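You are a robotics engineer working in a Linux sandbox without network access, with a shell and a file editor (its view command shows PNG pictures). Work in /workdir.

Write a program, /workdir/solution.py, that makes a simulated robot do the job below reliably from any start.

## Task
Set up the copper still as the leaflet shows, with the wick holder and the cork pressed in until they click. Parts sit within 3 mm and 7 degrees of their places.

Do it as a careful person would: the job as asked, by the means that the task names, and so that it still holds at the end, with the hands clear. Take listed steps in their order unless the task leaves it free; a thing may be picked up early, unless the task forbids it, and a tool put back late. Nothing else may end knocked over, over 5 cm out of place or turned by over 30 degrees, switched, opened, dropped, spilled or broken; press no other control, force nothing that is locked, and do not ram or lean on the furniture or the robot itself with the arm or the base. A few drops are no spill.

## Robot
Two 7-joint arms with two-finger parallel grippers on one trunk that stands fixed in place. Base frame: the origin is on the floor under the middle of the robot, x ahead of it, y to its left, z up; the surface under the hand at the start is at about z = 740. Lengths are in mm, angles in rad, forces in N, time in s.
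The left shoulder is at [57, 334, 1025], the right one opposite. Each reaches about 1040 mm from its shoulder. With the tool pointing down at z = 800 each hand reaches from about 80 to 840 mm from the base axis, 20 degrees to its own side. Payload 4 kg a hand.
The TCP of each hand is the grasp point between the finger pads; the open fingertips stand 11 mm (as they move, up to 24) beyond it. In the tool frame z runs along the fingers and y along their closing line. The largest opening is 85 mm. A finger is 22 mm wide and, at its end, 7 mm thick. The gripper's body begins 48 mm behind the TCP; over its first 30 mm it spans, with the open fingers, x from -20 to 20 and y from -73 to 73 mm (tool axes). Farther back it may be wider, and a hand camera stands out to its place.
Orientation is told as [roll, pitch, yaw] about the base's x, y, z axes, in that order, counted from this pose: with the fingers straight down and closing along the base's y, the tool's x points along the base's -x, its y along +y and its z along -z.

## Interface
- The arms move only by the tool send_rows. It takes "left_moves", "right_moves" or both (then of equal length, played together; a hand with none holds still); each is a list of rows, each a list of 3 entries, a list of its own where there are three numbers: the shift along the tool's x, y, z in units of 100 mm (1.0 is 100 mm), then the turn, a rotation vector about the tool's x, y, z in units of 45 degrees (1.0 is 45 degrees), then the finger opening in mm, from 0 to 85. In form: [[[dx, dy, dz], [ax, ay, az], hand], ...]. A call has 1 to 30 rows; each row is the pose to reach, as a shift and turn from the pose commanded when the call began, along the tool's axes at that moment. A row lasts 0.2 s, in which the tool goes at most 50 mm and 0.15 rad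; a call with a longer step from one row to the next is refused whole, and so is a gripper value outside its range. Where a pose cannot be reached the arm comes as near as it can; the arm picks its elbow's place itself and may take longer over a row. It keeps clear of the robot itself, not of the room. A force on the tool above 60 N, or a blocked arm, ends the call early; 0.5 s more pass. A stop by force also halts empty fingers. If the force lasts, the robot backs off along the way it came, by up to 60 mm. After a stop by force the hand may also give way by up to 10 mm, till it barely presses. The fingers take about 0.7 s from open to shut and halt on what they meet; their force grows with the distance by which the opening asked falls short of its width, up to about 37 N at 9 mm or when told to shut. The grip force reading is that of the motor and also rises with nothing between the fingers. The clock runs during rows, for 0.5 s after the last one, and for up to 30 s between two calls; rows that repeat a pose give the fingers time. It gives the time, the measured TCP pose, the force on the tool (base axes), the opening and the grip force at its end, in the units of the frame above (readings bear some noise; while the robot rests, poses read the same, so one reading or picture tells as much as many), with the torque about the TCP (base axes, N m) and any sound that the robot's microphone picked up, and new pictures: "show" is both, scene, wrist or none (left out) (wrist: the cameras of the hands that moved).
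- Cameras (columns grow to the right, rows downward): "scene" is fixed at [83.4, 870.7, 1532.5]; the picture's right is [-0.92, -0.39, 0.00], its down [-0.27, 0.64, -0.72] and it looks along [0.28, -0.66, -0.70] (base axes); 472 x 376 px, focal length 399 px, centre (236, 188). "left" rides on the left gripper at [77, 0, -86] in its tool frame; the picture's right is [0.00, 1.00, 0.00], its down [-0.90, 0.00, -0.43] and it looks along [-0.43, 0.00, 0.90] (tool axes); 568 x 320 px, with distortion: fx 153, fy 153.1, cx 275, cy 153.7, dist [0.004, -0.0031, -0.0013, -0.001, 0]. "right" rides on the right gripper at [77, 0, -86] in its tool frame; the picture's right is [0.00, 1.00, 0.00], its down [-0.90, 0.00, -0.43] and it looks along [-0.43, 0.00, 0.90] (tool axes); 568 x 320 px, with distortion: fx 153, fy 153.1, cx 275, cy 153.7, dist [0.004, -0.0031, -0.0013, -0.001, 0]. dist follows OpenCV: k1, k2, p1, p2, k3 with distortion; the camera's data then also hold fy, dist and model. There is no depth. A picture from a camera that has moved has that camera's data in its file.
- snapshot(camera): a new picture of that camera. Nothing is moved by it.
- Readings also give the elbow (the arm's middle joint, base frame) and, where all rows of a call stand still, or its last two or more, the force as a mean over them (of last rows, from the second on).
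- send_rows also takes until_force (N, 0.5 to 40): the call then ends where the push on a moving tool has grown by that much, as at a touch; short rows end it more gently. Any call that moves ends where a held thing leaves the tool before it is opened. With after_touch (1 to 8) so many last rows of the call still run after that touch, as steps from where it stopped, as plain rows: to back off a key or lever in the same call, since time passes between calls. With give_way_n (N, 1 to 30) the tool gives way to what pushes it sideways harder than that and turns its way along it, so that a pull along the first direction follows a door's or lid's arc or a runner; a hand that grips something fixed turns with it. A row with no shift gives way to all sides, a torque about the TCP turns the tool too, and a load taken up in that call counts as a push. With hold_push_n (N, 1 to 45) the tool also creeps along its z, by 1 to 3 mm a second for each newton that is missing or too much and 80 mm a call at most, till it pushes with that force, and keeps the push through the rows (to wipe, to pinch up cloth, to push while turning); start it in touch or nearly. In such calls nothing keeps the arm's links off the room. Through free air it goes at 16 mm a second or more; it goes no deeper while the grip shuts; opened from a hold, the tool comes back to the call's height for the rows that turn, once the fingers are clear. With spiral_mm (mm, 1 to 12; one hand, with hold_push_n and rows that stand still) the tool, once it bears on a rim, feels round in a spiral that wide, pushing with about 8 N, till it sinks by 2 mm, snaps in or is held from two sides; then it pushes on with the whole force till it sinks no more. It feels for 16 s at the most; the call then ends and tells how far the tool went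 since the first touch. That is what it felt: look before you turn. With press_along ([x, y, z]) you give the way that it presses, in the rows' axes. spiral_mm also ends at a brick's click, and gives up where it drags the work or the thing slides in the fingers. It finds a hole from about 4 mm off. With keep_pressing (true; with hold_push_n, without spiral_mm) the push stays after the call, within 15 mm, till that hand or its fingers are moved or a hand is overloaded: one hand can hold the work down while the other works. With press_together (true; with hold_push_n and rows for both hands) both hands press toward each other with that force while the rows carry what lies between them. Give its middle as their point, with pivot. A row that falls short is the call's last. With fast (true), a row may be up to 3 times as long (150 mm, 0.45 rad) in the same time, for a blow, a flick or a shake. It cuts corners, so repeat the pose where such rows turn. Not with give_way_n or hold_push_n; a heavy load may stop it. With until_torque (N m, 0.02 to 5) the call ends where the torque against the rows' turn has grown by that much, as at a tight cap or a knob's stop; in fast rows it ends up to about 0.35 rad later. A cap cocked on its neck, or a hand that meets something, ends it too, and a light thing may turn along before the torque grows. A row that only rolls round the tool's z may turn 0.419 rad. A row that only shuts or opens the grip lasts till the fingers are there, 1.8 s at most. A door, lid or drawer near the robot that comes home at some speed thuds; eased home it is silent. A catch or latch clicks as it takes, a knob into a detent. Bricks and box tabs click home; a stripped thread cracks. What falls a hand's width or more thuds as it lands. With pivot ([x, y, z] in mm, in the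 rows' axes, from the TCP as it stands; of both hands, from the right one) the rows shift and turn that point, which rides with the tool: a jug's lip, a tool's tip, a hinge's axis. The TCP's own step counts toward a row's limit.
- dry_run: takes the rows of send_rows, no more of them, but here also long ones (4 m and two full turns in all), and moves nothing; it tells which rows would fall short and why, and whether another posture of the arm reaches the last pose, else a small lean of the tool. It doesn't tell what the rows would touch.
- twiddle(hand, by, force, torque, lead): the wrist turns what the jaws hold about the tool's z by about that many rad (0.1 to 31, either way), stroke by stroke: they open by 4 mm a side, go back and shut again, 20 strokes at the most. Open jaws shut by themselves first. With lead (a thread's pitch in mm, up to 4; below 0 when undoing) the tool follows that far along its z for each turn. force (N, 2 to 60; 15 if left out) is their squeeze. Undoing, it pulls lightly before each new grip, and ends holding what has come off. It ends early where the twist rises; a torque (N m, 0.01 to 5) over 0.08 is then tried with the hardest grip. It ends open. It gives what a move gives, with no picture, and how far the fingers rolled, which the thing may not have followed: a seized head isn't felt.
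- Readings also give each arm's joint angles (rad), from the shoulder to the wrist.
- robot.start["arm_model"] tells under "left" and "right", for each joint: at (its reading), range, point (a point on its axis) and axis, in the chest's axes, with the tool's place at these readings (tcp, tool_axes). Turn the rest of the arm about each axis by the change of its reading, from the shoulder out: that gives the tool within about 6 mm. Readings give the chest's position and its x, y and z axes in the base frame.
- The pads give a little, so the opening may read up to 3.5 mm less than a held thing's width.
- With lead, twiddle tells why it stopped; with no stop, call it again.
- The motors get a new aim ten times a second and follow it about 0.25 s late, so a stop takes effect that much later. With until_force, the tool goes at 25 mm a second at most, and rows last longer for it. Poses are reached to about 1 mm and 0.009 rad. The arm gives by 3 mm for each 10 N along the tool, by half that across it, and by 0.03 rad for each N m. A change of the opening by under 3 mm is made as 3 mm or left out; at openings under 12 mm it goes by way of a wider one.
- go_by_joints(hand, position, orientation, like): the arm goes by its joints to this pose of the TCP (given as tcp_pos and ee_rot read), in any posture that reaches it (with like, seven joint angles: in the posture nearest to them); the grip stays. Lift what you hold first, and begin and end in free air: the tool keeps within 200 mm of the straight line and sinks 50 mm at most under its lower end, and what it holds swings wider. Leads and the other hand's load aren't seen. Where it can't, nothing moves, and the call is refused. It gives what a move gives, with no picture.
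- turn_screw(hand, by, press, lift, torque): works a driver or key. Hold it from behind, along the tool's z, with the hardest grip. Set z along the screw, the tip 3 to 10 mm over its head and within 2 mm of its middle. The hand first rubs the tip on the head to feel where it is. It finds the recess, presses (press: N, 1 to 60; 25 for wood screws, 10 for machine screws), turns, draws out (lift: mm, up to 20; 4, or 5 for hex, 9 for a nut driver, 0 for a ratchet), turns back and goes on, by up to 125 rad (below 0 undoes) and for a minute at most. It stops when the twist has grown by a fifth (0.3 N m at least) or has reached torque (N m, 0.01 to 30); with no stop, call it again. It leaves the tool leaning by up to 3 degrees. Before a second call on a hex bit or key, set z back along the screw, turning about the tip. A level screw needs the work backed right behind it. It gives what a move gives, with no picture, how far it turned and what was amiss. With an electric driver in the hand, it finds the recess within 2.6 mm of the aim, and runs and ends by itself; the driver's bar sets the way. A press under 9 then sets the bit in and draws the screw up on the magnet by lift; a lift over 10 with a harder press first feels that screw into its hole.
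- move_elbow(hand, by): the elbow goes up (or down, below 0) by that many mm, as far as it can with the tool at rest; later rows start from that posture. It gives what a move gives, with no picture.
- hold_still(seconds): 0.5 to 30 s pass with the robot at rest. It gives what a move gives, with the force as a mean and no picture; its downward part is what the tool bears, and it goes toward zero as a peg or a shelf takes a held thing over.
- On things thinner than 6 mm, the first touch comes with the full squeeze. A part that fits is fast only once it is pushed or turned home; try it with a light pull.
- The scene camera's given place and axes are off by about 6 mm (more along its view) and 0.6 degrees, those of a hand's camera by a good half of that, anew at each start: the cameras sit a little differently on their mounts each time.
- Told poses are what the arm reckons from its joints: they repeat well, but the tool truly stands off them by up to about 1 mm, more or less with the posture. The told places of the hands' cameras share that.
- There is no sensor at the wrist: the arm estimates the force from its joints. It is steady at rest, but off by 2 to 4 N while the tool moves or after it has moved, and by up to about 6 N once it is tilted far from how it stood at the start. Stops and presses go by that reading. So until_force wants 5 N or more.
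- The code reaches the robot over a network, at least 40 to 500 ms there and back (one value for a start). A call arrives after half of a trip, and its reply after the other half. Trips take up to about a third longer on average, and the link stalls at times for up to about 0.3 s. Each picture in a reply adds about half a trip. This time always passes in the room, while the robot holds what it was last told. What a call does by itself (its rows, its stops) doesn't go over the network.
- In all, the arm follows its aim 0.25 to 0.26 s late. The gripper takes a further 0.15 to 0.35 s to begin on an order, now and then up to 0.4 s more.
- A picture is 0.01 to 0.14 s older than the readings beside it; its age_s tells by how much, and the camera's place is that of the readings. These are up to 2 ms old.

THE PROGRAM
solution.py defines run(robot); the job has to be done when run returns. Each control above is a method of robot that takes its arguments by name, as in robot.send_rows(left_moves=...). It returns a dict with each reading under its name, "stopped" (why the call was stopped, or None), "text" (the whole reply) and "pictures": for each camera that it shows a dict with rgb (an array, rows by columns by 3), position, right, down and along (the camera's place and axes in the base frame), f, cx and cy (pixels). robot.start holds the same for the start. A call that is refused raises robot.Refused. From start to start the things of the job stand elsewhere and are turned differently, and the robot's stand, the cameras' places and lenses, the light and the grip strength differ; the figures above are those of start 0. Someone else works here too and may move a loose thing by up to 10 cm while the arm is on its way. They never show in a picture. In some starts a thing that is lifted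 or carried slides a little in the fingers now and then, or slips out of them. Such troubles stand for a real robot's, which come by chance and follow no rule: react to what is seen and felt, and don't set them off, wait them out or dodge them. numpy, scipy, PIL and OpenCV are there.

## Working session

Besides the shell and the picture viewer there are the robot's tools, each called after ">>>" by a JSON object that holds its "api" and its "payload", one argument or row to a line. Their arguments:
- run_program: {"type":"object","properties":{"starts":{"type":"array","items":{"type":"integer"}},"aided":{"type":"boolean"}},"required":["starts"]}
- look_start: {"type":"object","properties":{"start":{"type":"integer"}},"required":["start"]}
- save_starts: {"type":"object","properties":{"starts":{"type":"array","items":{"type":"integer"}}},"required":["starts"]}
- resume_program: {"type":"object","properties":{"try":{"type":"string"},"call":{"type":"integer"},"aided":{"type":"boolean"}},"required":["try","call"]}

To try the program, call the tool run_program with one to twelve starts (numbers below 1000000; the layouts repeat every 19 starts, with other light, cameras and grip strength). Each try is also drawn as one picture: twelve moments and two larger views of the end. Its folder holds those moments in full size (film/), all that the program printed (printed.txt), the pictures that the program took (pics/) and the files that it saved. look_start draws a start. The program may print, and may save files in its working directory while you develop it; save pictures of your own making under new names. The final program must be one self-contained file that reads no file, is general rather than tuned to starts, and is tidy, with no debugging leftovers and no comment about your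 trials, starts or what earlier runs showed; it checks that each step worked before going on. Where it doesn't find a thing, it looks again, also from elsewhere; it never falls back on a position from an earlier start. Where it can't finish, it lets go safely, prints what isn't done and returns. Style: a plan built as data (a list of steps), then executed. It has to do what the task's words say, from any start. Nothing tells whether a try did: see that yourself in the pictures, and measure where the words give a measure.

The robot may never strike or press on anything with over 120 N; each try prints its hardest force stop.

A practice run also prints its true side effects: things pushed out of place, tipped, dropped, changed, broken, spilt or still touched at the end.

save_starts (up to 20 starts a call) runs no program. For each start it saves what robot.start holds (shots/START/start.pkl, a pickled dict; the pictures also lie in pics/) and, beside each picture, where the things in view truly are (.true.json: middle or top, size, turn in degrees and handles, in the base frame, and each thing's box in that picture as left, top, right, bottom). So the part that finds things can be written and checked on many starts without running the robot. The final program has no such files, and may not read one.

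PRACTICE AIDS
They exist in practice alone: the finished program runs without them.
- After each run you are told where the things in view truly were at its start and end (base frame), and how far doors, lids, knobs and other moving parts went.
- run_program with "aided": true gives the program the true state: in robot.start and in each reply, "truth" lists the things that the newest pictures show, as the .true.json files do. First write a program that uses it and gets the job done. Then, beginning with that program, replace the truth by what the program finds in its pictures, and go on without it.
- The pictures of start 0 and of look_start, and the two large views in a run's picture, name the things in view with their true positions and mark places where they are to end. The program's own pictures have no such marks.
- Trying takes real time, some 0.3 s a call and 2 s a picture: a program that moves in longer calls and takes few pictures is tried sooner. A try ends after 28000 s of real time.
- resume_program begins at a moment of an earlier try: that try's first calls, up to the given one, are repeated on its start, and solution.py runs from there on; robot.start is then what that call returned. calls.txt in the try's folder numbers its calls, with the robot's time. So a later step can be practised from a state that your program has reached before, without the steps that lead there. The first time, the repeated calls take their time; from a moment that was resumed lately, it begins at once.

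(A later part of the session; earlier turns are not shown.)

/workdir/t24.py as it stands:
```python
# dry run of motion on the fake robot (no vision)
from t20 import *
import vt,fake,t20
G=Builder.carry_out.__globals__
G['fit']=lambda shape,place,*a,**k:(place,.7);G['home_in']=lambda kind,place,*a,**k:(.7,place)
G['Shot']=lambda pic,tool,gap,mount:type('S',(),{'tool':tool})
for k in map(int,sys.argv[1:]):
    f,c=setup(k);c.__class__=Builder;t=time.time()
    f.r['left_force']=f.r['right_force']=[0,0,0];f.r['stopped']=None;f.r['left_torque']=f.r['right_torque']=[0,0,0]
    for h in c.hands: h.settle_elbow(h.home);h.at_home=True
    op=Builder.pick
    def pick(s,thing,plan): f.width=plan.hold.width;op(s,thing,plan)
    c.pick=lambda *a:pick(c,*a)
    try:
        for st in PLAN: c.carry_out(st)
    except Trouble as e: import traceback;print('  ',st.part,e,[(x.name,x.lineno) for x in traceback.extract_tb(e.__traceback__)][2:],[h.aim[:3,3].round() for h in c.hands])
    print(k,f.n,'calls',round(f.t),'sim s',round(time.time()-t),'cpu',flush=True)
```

```bash
cd /workdir && wc -l src/*.py dev/*.py && cat mk.sh all24.sh
```

```text
    81 src/00_head.py
   154 src/10_shape.py
    87 src/20_models.py
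    34 src/25_gripper.py
   161 src/30_camera.py
   209 src/40_find.py
    82 src/45_kit.py
    92 src/50_room.py
   328 src/60_hand.py
    81 src/65_search.py
   123 src/70_survey.py
   201 src/75_grasp.py
    33 src/80_plan.py
   226 src/85_build.py
    46 dev/base.py
    16 dev/e1.py
    20 dev/e2.py
    36 dev/e3.py
    51 dev/e4.py
    14 dev/e5.py
     7 dev/e6.py
     8 dev/e7.py
    12 dev/e8.py
    30 dev/rec.py
  2132 total
#!/bin/bash
cd /workdir; cat src/*.py dev/rec.py "$@" > solution.py; python3 -m py_compile solution.py
export OMP_NUM_THREADS=1 OPENBLAS_NUM_THREADS=1; (timeout 560 python3 t24.py 0 1 2 3 4 5 6 7 8 > o1.txt 2>&1 &  timeout 560 python3 t24.py 9 10 11 12 13 14 15 16 17 18 > o2.txt 2>&1; wait); cat o1.txt o2.txt
```

```bash
cd /workdir && cat src/00_head.py src/10_shape.py src/20_models.py src/25_gripper.py
```

```text
"""Sets up the copper still as its leaflet shows.

Lengths are in mm and angles in rad.  A pose is a 4 x 4 matrix.  The file goes
from shapes, over seeing and moving, to the plan (PLAN) and its execution (run).
"""
import itertools
from dataclasses import dataclass, field, replace
from functools import cached_property, lru_cache
from operator import itemgetter

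import cv2
import numpy as np
from scipy.spatial import cKDTree
from scipy.spatial.transform import Rotation

TABLE = 740.0
UP = np.array([0.0, 0.0, 1.0])
first = itemgetter(0)


# ---------------------------------------------------------------- poses

def unit(v):
    v = np.asarray(v, float)
    return v / np.maximum(np.linalg.norm(v, axis=-1, keepdims=True), 1e-12)


def wrap(angle, period=2 * np.pi):
    return (angle + period / 2) % period - period / 2


def turn(vector):
    return cv2.Rodrigues(np.asarray(vector, float))[0]


def turn_vector(rotation):
    return Rotation.from_matrix(rotation).as_rotvec()


def pose(position=(0, 0, 0), rotation=None, yaw=0.0):
    result = np.eye(4)
    result[:3, :3] = turn(UP * yaw) if rotation is None else rotation
    result[:3, 3] = position
    return result


def inverse(p):
    return pose(-p[:3, :3].T @ p[:3, 3], p[:3, :3].T)


def carry(p, points):
    return np.asarray(points, float) @ p[:3, :3].T + p[:3, 3]


def shifted(p, by):
    return pose(p[:3, 3] + by, p[:3, :3])


def yaw_of(p):
    return np.arctan2(p[1, 0], p[0, 0])


def heading_of(tool):
    """The yaw of a tool, as tool_axes takes it."""
    return np.arctan2(-tool[0, 1], tool[1, 1])


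def tilt_of(p):
    return np.arccos(np.clip(p[2, 2], -1, 1))


def across(axis):
    """Two unit vectors at right angles to the axis and to each other."""
    one = unit(np.cross([0, 1, 0] if abs(axis[1]) < 0.9 else [1, 0, 0], axis))
    return one, np.cross(axis, one)


def tool_axes(yaw, lean=0.0):
    """The tool's axes; with a lean above 0 the fingers point along the yaw."""
    return turn(UP * yaw) @ turn([0, -lean, 0]) @ np.diag([-1.0, 1.0, -1.0])


# ---------------------------------------------------------------- shapes

GREEN, WOOD, COPPER, BRASS, IRON, STEEL, WHITE, BLUE, PURPLE, HOLE = range(10)
SHINY = (COPPER, BRASS, STEEL)


def mirrors_table(rays, normals, up):
    """Where a shiny face with these normals shows the table rather than its own colour."""
    return (rays - 2 * (rays * normals).sum(-1, keepdims=True) * normals) @ up < -0.05


@dataclass
class Lathe:
    """A turned surface: rows (radius, height, material of the face that follows),
    outward along the underside, up the outside and inward over the top."""
    rows: list
    origin: tuple = (0, 0, 0)
    axis: tuple = (0, 0, 1)
    exact: bool = True      # False: only a stand-in for the true surface, with no edges to fit


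@dataclass
class Block:
    low: tuple
    high: tuple
    material: int


def rod(start, end, radius, material):
    along = np.subtract(end, start)
    length = np.linalg.norm(along)
    return Lathe([(radius, 0, material), (radius, length, material)], np.array(start, float), along / length)


def skin(low, high, step):
    """Points on the faces of a box, a step apart at most."""
    ticks = [np.linspace(a, b, int((b - a) / step) + 2) for a, b in zip(low, high)]
    grid = np.stack(np.meshgrid(*ticks), -1).reshape(-1, 3)
    return grid[((grid == low) | (grid == high)).any(1)]


class Shape:
    """Turned surfaces and blocks in a frame of their own."""

    def __init__(self, *pieces):
        self.lathes = [p for p in pieces if isinstance(p, Lathe)]
        self.blocks = [p for p in pieces if isinstance(p, Block)]
        faces = []
        for lathe in self.lathes:
            axis = unit(lathe.axis)
            for (r0, z0, material), (r1, z1, _) in zip(lathe.rows, lathe.rows[1:]):
                faces.append([*(lathe.origin + axis * z0), *axis, r0, r1 - r0, (z1 - z0) or 2e-3, material])
        faces = np.array(faces).reshape(-1, 10)
        self.base, self.axis = faces[:, :3], faces[:, 3:6]
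        self.radius, self.widening, self.rise = faces[:, 6:9].T
        self.materials = np.r_[faces[:, 9], [b.material for b in self.blocks], -1].astype(int)
        self.points = self._surface(3.0)
        self.middle = (self.points.min(0) + self.points.max(0)) / 2
        self.reach = np.linalg.norm(self.points - self.middle, axis=1).max()

    def _surface(self, step):
        clouds = []
        for base, axis, r, dr, dz in zip(self.base, self.axis, self.radius, self.widening, self.rise):
            e1, e2 = across(axis)
            for s in np.linspace(0, 1, int(np.hypot(dr, dz) / step) + 2):
                a = np.linspace(0, 2 * np.pi, int(6.3 * (r + s * dr) / step) + 1, endpoint=False)[:, None]
                clouds.append(base + axis * s * dz + (r + s * dr) * (np.cos(a) * e1 + np.sin(a) * e2))
        for block in self.blocks:
            clouds.append(skin(block.low, block.high, max(step, np.linalg.norm(np.subtract(block.high, block.low)) / 55)))
        cloud = np.vstack(clouds)
        return cloud[np.unique(np.round(cloud / (0.7 * step)), axis=0, return_index=True)[1]]

    def cast(self, eye, rays):
        """Distance to and number of the face that each unit ray meets first (inf and -1 for none)."""
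        offset = eye - self.base
        oz, dz = (offset * self.axis).sum(1), rays @ self.axis.T
        slope = self.widening / self.rise
        r0 = self.radius + slope * oz
        a = 1 - dz ** 2 * (1 + slope ** 2)
        b = rays @ offset.T - dz * (oz + slope * r0)
        c = (offset ** 2).sum(1) - oz ** 2 - r0 ** 2
        with np.errstate(all="ignore"):
            root = np.sqrt(b * b - a * c)
            hits = np.full(a.shape, np.inf)
            for t in ((-b - root) / a, (-b + root) / a):
                s = (oz + t * dz) / self.rise
                hits = np.where((s >= 0) & (s <= 1) & (t > 0) & (t < hits), t, hits)
            columns = [hits]
            for block in self.blocks:
                t0, t1 = (block.low - eye) / rays, (block.high - eye) / rays
                enter, leave = np.minimum(t0, t1).max(1), np.maximum(t0, t1).min(1)
                columns.append(np.where((enter <= leave) & (enter > 0), enter, np.inf)[:, None])
        hits = np.hstack(columns)
        distance = hits.min(1)
        return distance, np.where(np.isfinite(distance), hits.argmin(1), -1)

    def normals(self, points, faces):
        """The outward normals at points on turned faces."""
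        faces = np.clip(faces, 0, len(self.base) - 1)
        offsets, axes = points - self.base[faces], self.axis[faces]
        outward = unit(offsets - axes * (offsets * axes).sum(1, keepdims=True))
        return unit(outward * self.rise[faces, None] - axes * self.widening[faces, None])

    def outline(self, eye, up, step):
        """Points on the creases and the contour that face the eye, the lines' ways there,
        and how plainly they show (up to 1)."""
        points, ways, plain = [], [], []

        def line(start, end, how_plain=1.0):
            count = max(1, int(np.linalg.norm(end - start) / step))
            points.append(start + np.outer((np.arange(count) + 0.5) / count, end - start))
            ways.append(np.tile(unit(end - start), (count, 1)))
            plain.append(np.full(count, how_plain))

        for lathe in (lathe for lathe in self.lathes if lathe.exact):
            axis = unit(lathe.axis)
            e1, e2 = across(axis)
            rows = np.array(lathe.rows, float)
            local = np.array([e1, e2, axis]) @ (eye - lathe.origin)
            away, bearing = np.hypot(local[0], local[1]) + 1e-9, np.arctan2(local[1], local[0])
            run = unit(np.diff(rows[:, :2], axis=0))
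            limit = run[:, 1] * rows[:-1, 0] + run[:, 0] * (local[2] - rows[:-1, 1])
            for i, (r, z, material) in enumerate(rows):
                if r > 0.5 and 0 < i < len(run):
                    a = np.linspace(0, 2 * np.pi, max(8, int(6.3 * r / step)), endpoint=False)
                    facing = [run[k, 1] * away * np.cos(a - bearing) > limit[k] for k in (i - 1, i)]
                    crease = run[i - 1] @ run[i] < 0.75 or rows[i - 1, 2] != material
                    shows = (facing[0] | facing[1]) if crease else (facing[0] != facing[1])
                    out = np.outer(np.cos(a[shows]), e1) + np.outer(np.sin(a[shows]), e2)
                    points.append(lathe.origin + axis * z + r * out)
                    ways.append(np.outer(np.cos(a[shows]), e2) - np.outer(np.sin(a[shows]), e1))
                    rays, bright = unit(points[-1] - eye), False
                    for k, seen in zip((i - 1, i), facing):
                        normals = out * run[k, 1] - axis * run[k, 0]
                        dim = mirrors_table(rays, normals, up) if rows[k, 2] in SHINY else normals @ up < 0.2
                        bright = bright | (seen[shows] & ~dim)
                    plain.append(np.where(bright, 1.0, 0.25))
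                if i < len(run) and run[i, 1] > 0 and abs(limit[i]) < run[i, 1] * away:
                    for side in (-1, 1):
                        a = bearing + side * np.arccos(limit[i] / (run[i, 1] * away))
                        out = np.cos(a) * e1 + np.sin(a) * e2
                        line(*(lathe.origin + axis * h + out * q for q, h, _ in rows[i:i + 2]),
                             0.6 if material in SHINY else 1.0)
        for block in self.blocks:
            (x0, y0, _), (x1, y1, top) = block.low, block.high
            corners = np.array([[x0, y0, top], [x1, y0, top], [x1, y1, top], [x0, y1, top]], float)
            for i in range(4):
                line(corners[i - 1], corners[i])
        points, ways, plain = np.vstack(points), np.vstack(ways), np.concatenate(plain)
        distance = np.linalg.norm(points - eye, axis=1)
        shows = self.cast(eye, unit(points - eye))[0] > distance - 1.5
        return points[shows], ways[shows], plain[shows]



# ---------------------------------------------------------------- the kit, as measured

def turned(*rows):
    return Shape(Lathe(list(rows)))


def thirds(radius, x=0.0, z=0.0):
    return [np.array([x + radius * np.cos(a), radius * np.sin(a), z]) for a in np.radians([90, 210, 330])]


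def collar(outer, inner, low, high, material, origin=(0, 0, 0), chamfer=0.0):
    bore = [(inner + chamfer, high, material), (inner, high - chamfer, HOLE)] if chamfer else [(inner, high, material)]
    return Lathe([(outer, low, material), (outer, high, material), *bore, (inner, low, HOLE)], origin)


def drilled(x, radius, z):
    return Lathe([(radius + 1, z + 0.1, WOOD), (radius, z + 0.1, HOLE), (0, z + 0.1, HOLE)], (x, 0, 0))


def joined(*placed):
    """One shape out of pairs of a shape and where its origin lies."""
    return Shape(*[replace(lathe, origin=np.add(lathe.origin, at)) for shape, at in placed for lathe in shape.lathes],
                 *[Block(np.add(block.low, at), np.add(block.high, at), block.material)
                   for shape, at in placed for block in shape.blocks])


BOILER_X, COOLER_X = -62.0, 72.0
BOARD = Shape(
    Block((-135, -70, 0), (135, 70, 18), WOOD),
    collar(25.7, 23.4, 18, 21.5, BRASS, (BOILER_X, 0, 0)),
    collar(20.8, 18.4, 18, 21.5, BRASS, (COOLER_X, 0, 0)),
    *[collar(9, 5, 18, 32, BRASS, at, 1.5) for at in thirds(52, BOILER_X)],
    *[collar(8.2, 4.6, 18, 26, BRASS, at, 1.5) for at in thirds(38, COOLER_X)])
LEG_RACK = Shape(Block((-66.5, -17, 0), (253.5, 17, 26), WOOD),
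                 *[drilled(x, r, 26) for x, r in ((93, 6.6), (140, 6.6), (187, 2.6), (234, 4.8))])
PIPE_RACK = Shape(Block((-89.3, -26, 0), (155, 26, 30.5), WOOD), drilled(127, 4.5, 30.5),
                  Lathe([(10, 30.5, WOOD), (10, 54, WOOD)], (-67, 0, 0), exact=False))
LEAFLET = Shape(Block((0, -210, -220), (302, 210, 0), STEEL))
LEAFLET_FOOT = Shape(Block((0, -210, -1), (110, 210, 0), STEEL))
LEAFLET_REST = pose((0, 0, 10), turn([0, -1.04, 0]))

LAMP = turned((0, 0, BRASS), (22, 0, BRASS), (22, 13, BRASS), (20.5, 16, BRASS), (10.2, 19, BRASS),
              (10.2, 27, BRASS), (7, 27, HOLE), (7, 18, HOLE), (0, 18, HOLE))
FLASK = turned((0, 0, BLUE), (17, 0, BLUE), (17, 32, BLUE), (15, 36, BLUE), (9, 42, BLUE), (9, 50, BLUE),
               (5.4, 50, HOLE), (5.4, 30, HOLE), (0, 30, HOLE))
WICK = turned((0, 0, BRASS), (5.3, 0, BRASS), (5.3, 8, BRASS), (8.7, 8, BRASS), (8.7, 18.3, BRASS),
              (3.6, 18.3, STEEL), (3.6, 24.6, STEEL), (0, 24.6, STEEL))
FUNNEL = turned((0, 0, STEEL), (4, 0, STEEL), (4, 12, STEEL), (17, 24, STEEL), (17, 33, STEEL),
                (15, 33, STEEL), (15, 26, STEEL), (9, 17, STEEL), (0, 13, STEEL))
LEG = turned((0, 0, IRON), (4.5, 0, IRON), (4.5, 12, IRON), (7.4, 12, IRON), (7.4, 52, IRON), (4.5, 52, IRON),
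             (4.5, 62, IRON), (0, 62, IRON))
TRIVET = Shape(collar(44.7, 40, 0, 11.7, IRON), *[collar(9.5, 5.4, 0, 11.7, IRON, at) for at in thirds(52)])
TRIPOD = Shape(
    Lathe([(20.2, 81, IRON), (28.2, 81, IRON), (28.2, 92, IRON), (20.2, 92, IRON), (20.2, 81, IRON)]),
    *[rod(a, b, 3.6, IRON) for foot, knee, hip in zip(thirds(38.3), thirds(38.3, z=18), thirds(27, z=83))
      for a, b in ((foot, knee), (knee, hip))])
BOILER = turned((0, 0, COPPER), (38, 0, COPPER), (38, 7, COPPER), (43.5, 7, COPPER), (46.6, 15, COPPER),
                (48.5, 23, COPPER), (49, 31, COPPER), (45.2, 39, COPPER), (39.3, 46, COPPER), (29, 53, BRASS),
                (29, 69, BRASS), (27, 69, BRASS), (26.8, 55.2, BRASS), (22.9, 55.2, COPPER), (0, 55, COPPER))
CAN = turned((0, 0, COPPER), (20, 0, COPPER), (20, 8, COPPER), (29, 8, COPPER), (29.3, 94, BRASS),
             (26.9, 94, COPPER), (26.9, 10, COPPER), (0, 10, COPPER))
SIEVE = turned((0, 0, STEEL), (25.5, 0, STEEL), (25.5, 2, STEEL), (6, 2, STEEL), (6, 17, STEEL), (0, 17, STEEL))
COIL = Shape(
    Lathe([(0, 0, BRASS), (3.5, 0, BRASS), (3.5, 22.5, BRASS), (10.5, 22.5, BRASS), (10.5, 25.5, BRASS), (0, 25.5, BRASS)]),
    Lathe([(0, 29, COPPER), (20.5, 32, COPPER), (20.5, 89, COPPER), (8, 92, COPPER)], exact=False),
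    Lathe([(8, 92, BRASS), (8, 126, BRASS), (6, 126, HOLE), (6, 116, HOLE), (0, 116, HOLE)]))
COLUMN = turned((19.6, 0, BRASS), (25.5, 0, BRASS), (25.5, 10, BRASS), (29, 10, COPPER), (29, 56, COPPER),
                (27, 56, COPPER), (27, 10, COPPER), (19.6, 10, HOLE), (19.6, 0, HOLE))
LID = turned((9.4, 0, BRASS), (25.5, 0, BRASS), (25.5, 6, BRASS), (29.5, 6, BRASS), (29.5, 8.5, BRASS),
             (13.8, 8.5, BRASS), (13.8, 19.5, BRASS), (9.4, 19.5, HOLE), (9.4, 0, HOLE))
BASKET = turned((0, 0, STEEL), (24, 0, HOLE), (24, 23.3, PURPLE), (6, 23.3, HOLE), (6, 46, STEEL), (0, 46, STEEL))
DOME = turned((0, 0, BRASS), (25.5, 0, BRASS), (25.5, 8, BRASS), (29, 8, COPPER), (33.1, 17, COPPER),
              (35, 24, COPPER), (32.3, 30, COPPER), (28, 36, COPPER), (10.4, 46.9, BRASS), (10.4, 60, BRASS),
              (6.6, 60, HOLE), (6.6, 48, HOLE), (0, 48, HOLE))
PIPE_RUN = [(-58, 0, 43.3), (-7.3, 0, 50.6), (57.5, 0, 45.2), (66.8, 0, 37), (66.8, 0, 13)]
PIPE = Shape(
    Lathe([(0, 24, BRASS), (5.5, 24, BRASS), (5.5, 34, BRASS), (10.2, 34, BRASS), (10.2, 60.2, BRASS),
           (6.3, 60.2, HOLE), (6.3, 51, HOLE), (0, 51, HOLE)], (-67, 0, 0)),
    *[rod(a, b, 5, COPPER) for a, b in zip(PIPE_RUN, PIPE_RUN[1:])],
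    Lathe([(0, 0, COPPER), (5, 0, COPPER), (5, 10.5, COPPER), (8.8, 10.5, COPPER), (8.8, 13, COPPER), (0, 13, COPPER)],
          (66.8, 0, 0)))
CORK = turned((0, 0, WOOD), (5.7, 0, WOOD), (5.7, 8, WOOD), (9.5, 8, WOOD), (9.5, 21.5, WOOD),
              (3.8, 21.5, WOOD), (2.5, 20, HOLE), (0, 20, HOLE))
THERMOMETER = turned((0, 0, STEEL), (2, 0, STEEL), (2, 20, STEEL), (14.6, 20, STEEL), (14.6, 31.7, WHITE),
                     (0, 31.7, WHITE))


# ---------------------------------------------------------------- the gripper

CAMERA_AT = np.array([77.0, 0.0, -86.0])
PAD = 11.0      # half the width of a finger


def fingertip(gap):
    """How far the fingertips stand beyond the TCP at this opening."""
    return np.sqrt(57.15 ** 2 - (gap / 2 - 4.9) ** 2) - 32


def finger_boxes(gap):
    """Boxes (low and high corner, in the tool's frame) round the fingers and their links."""
    g, t = gap / 2, fingertip(gap)
    one = np.array([[(-PAD, g, t - 20), (PAD, g + 7.5, t)],
                    [(-PAD, g, t - 38), (PAD, g + 13, t - 20)],
                    [(-19.5, g + 1, t - 46), (19.5, g + 24, t - 36)],
                    [(-19.5, max(g - 12, 0), t - 58), (19.5, g + 32, t - 46)],
                    [(-19.5, 0, -95), (19.5, max(g + 32, 62), t - 58)]])
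    other = one * [1, -1, 1]
    other[:, :, 1] = other[:, ::-1, 1]
    return np.vstack([one, other])


HAND_BOXES = np.array([[(-38, -43, -150), (38, 43, -64)],       # the gripper's body
                       [(-54, -20, -128), (-38, 20, -78)],      # its plug
                       [(38, -22, -128), (102, 22, -76)],       # its camera
                       [(-46, -48, -190), (90, 48, -140)]])     # the wrist's flange


def corners(boxes):
    return boxes[:, list(itertools.product((0, 1), repeat=3)), [0, 1, 2]]
```

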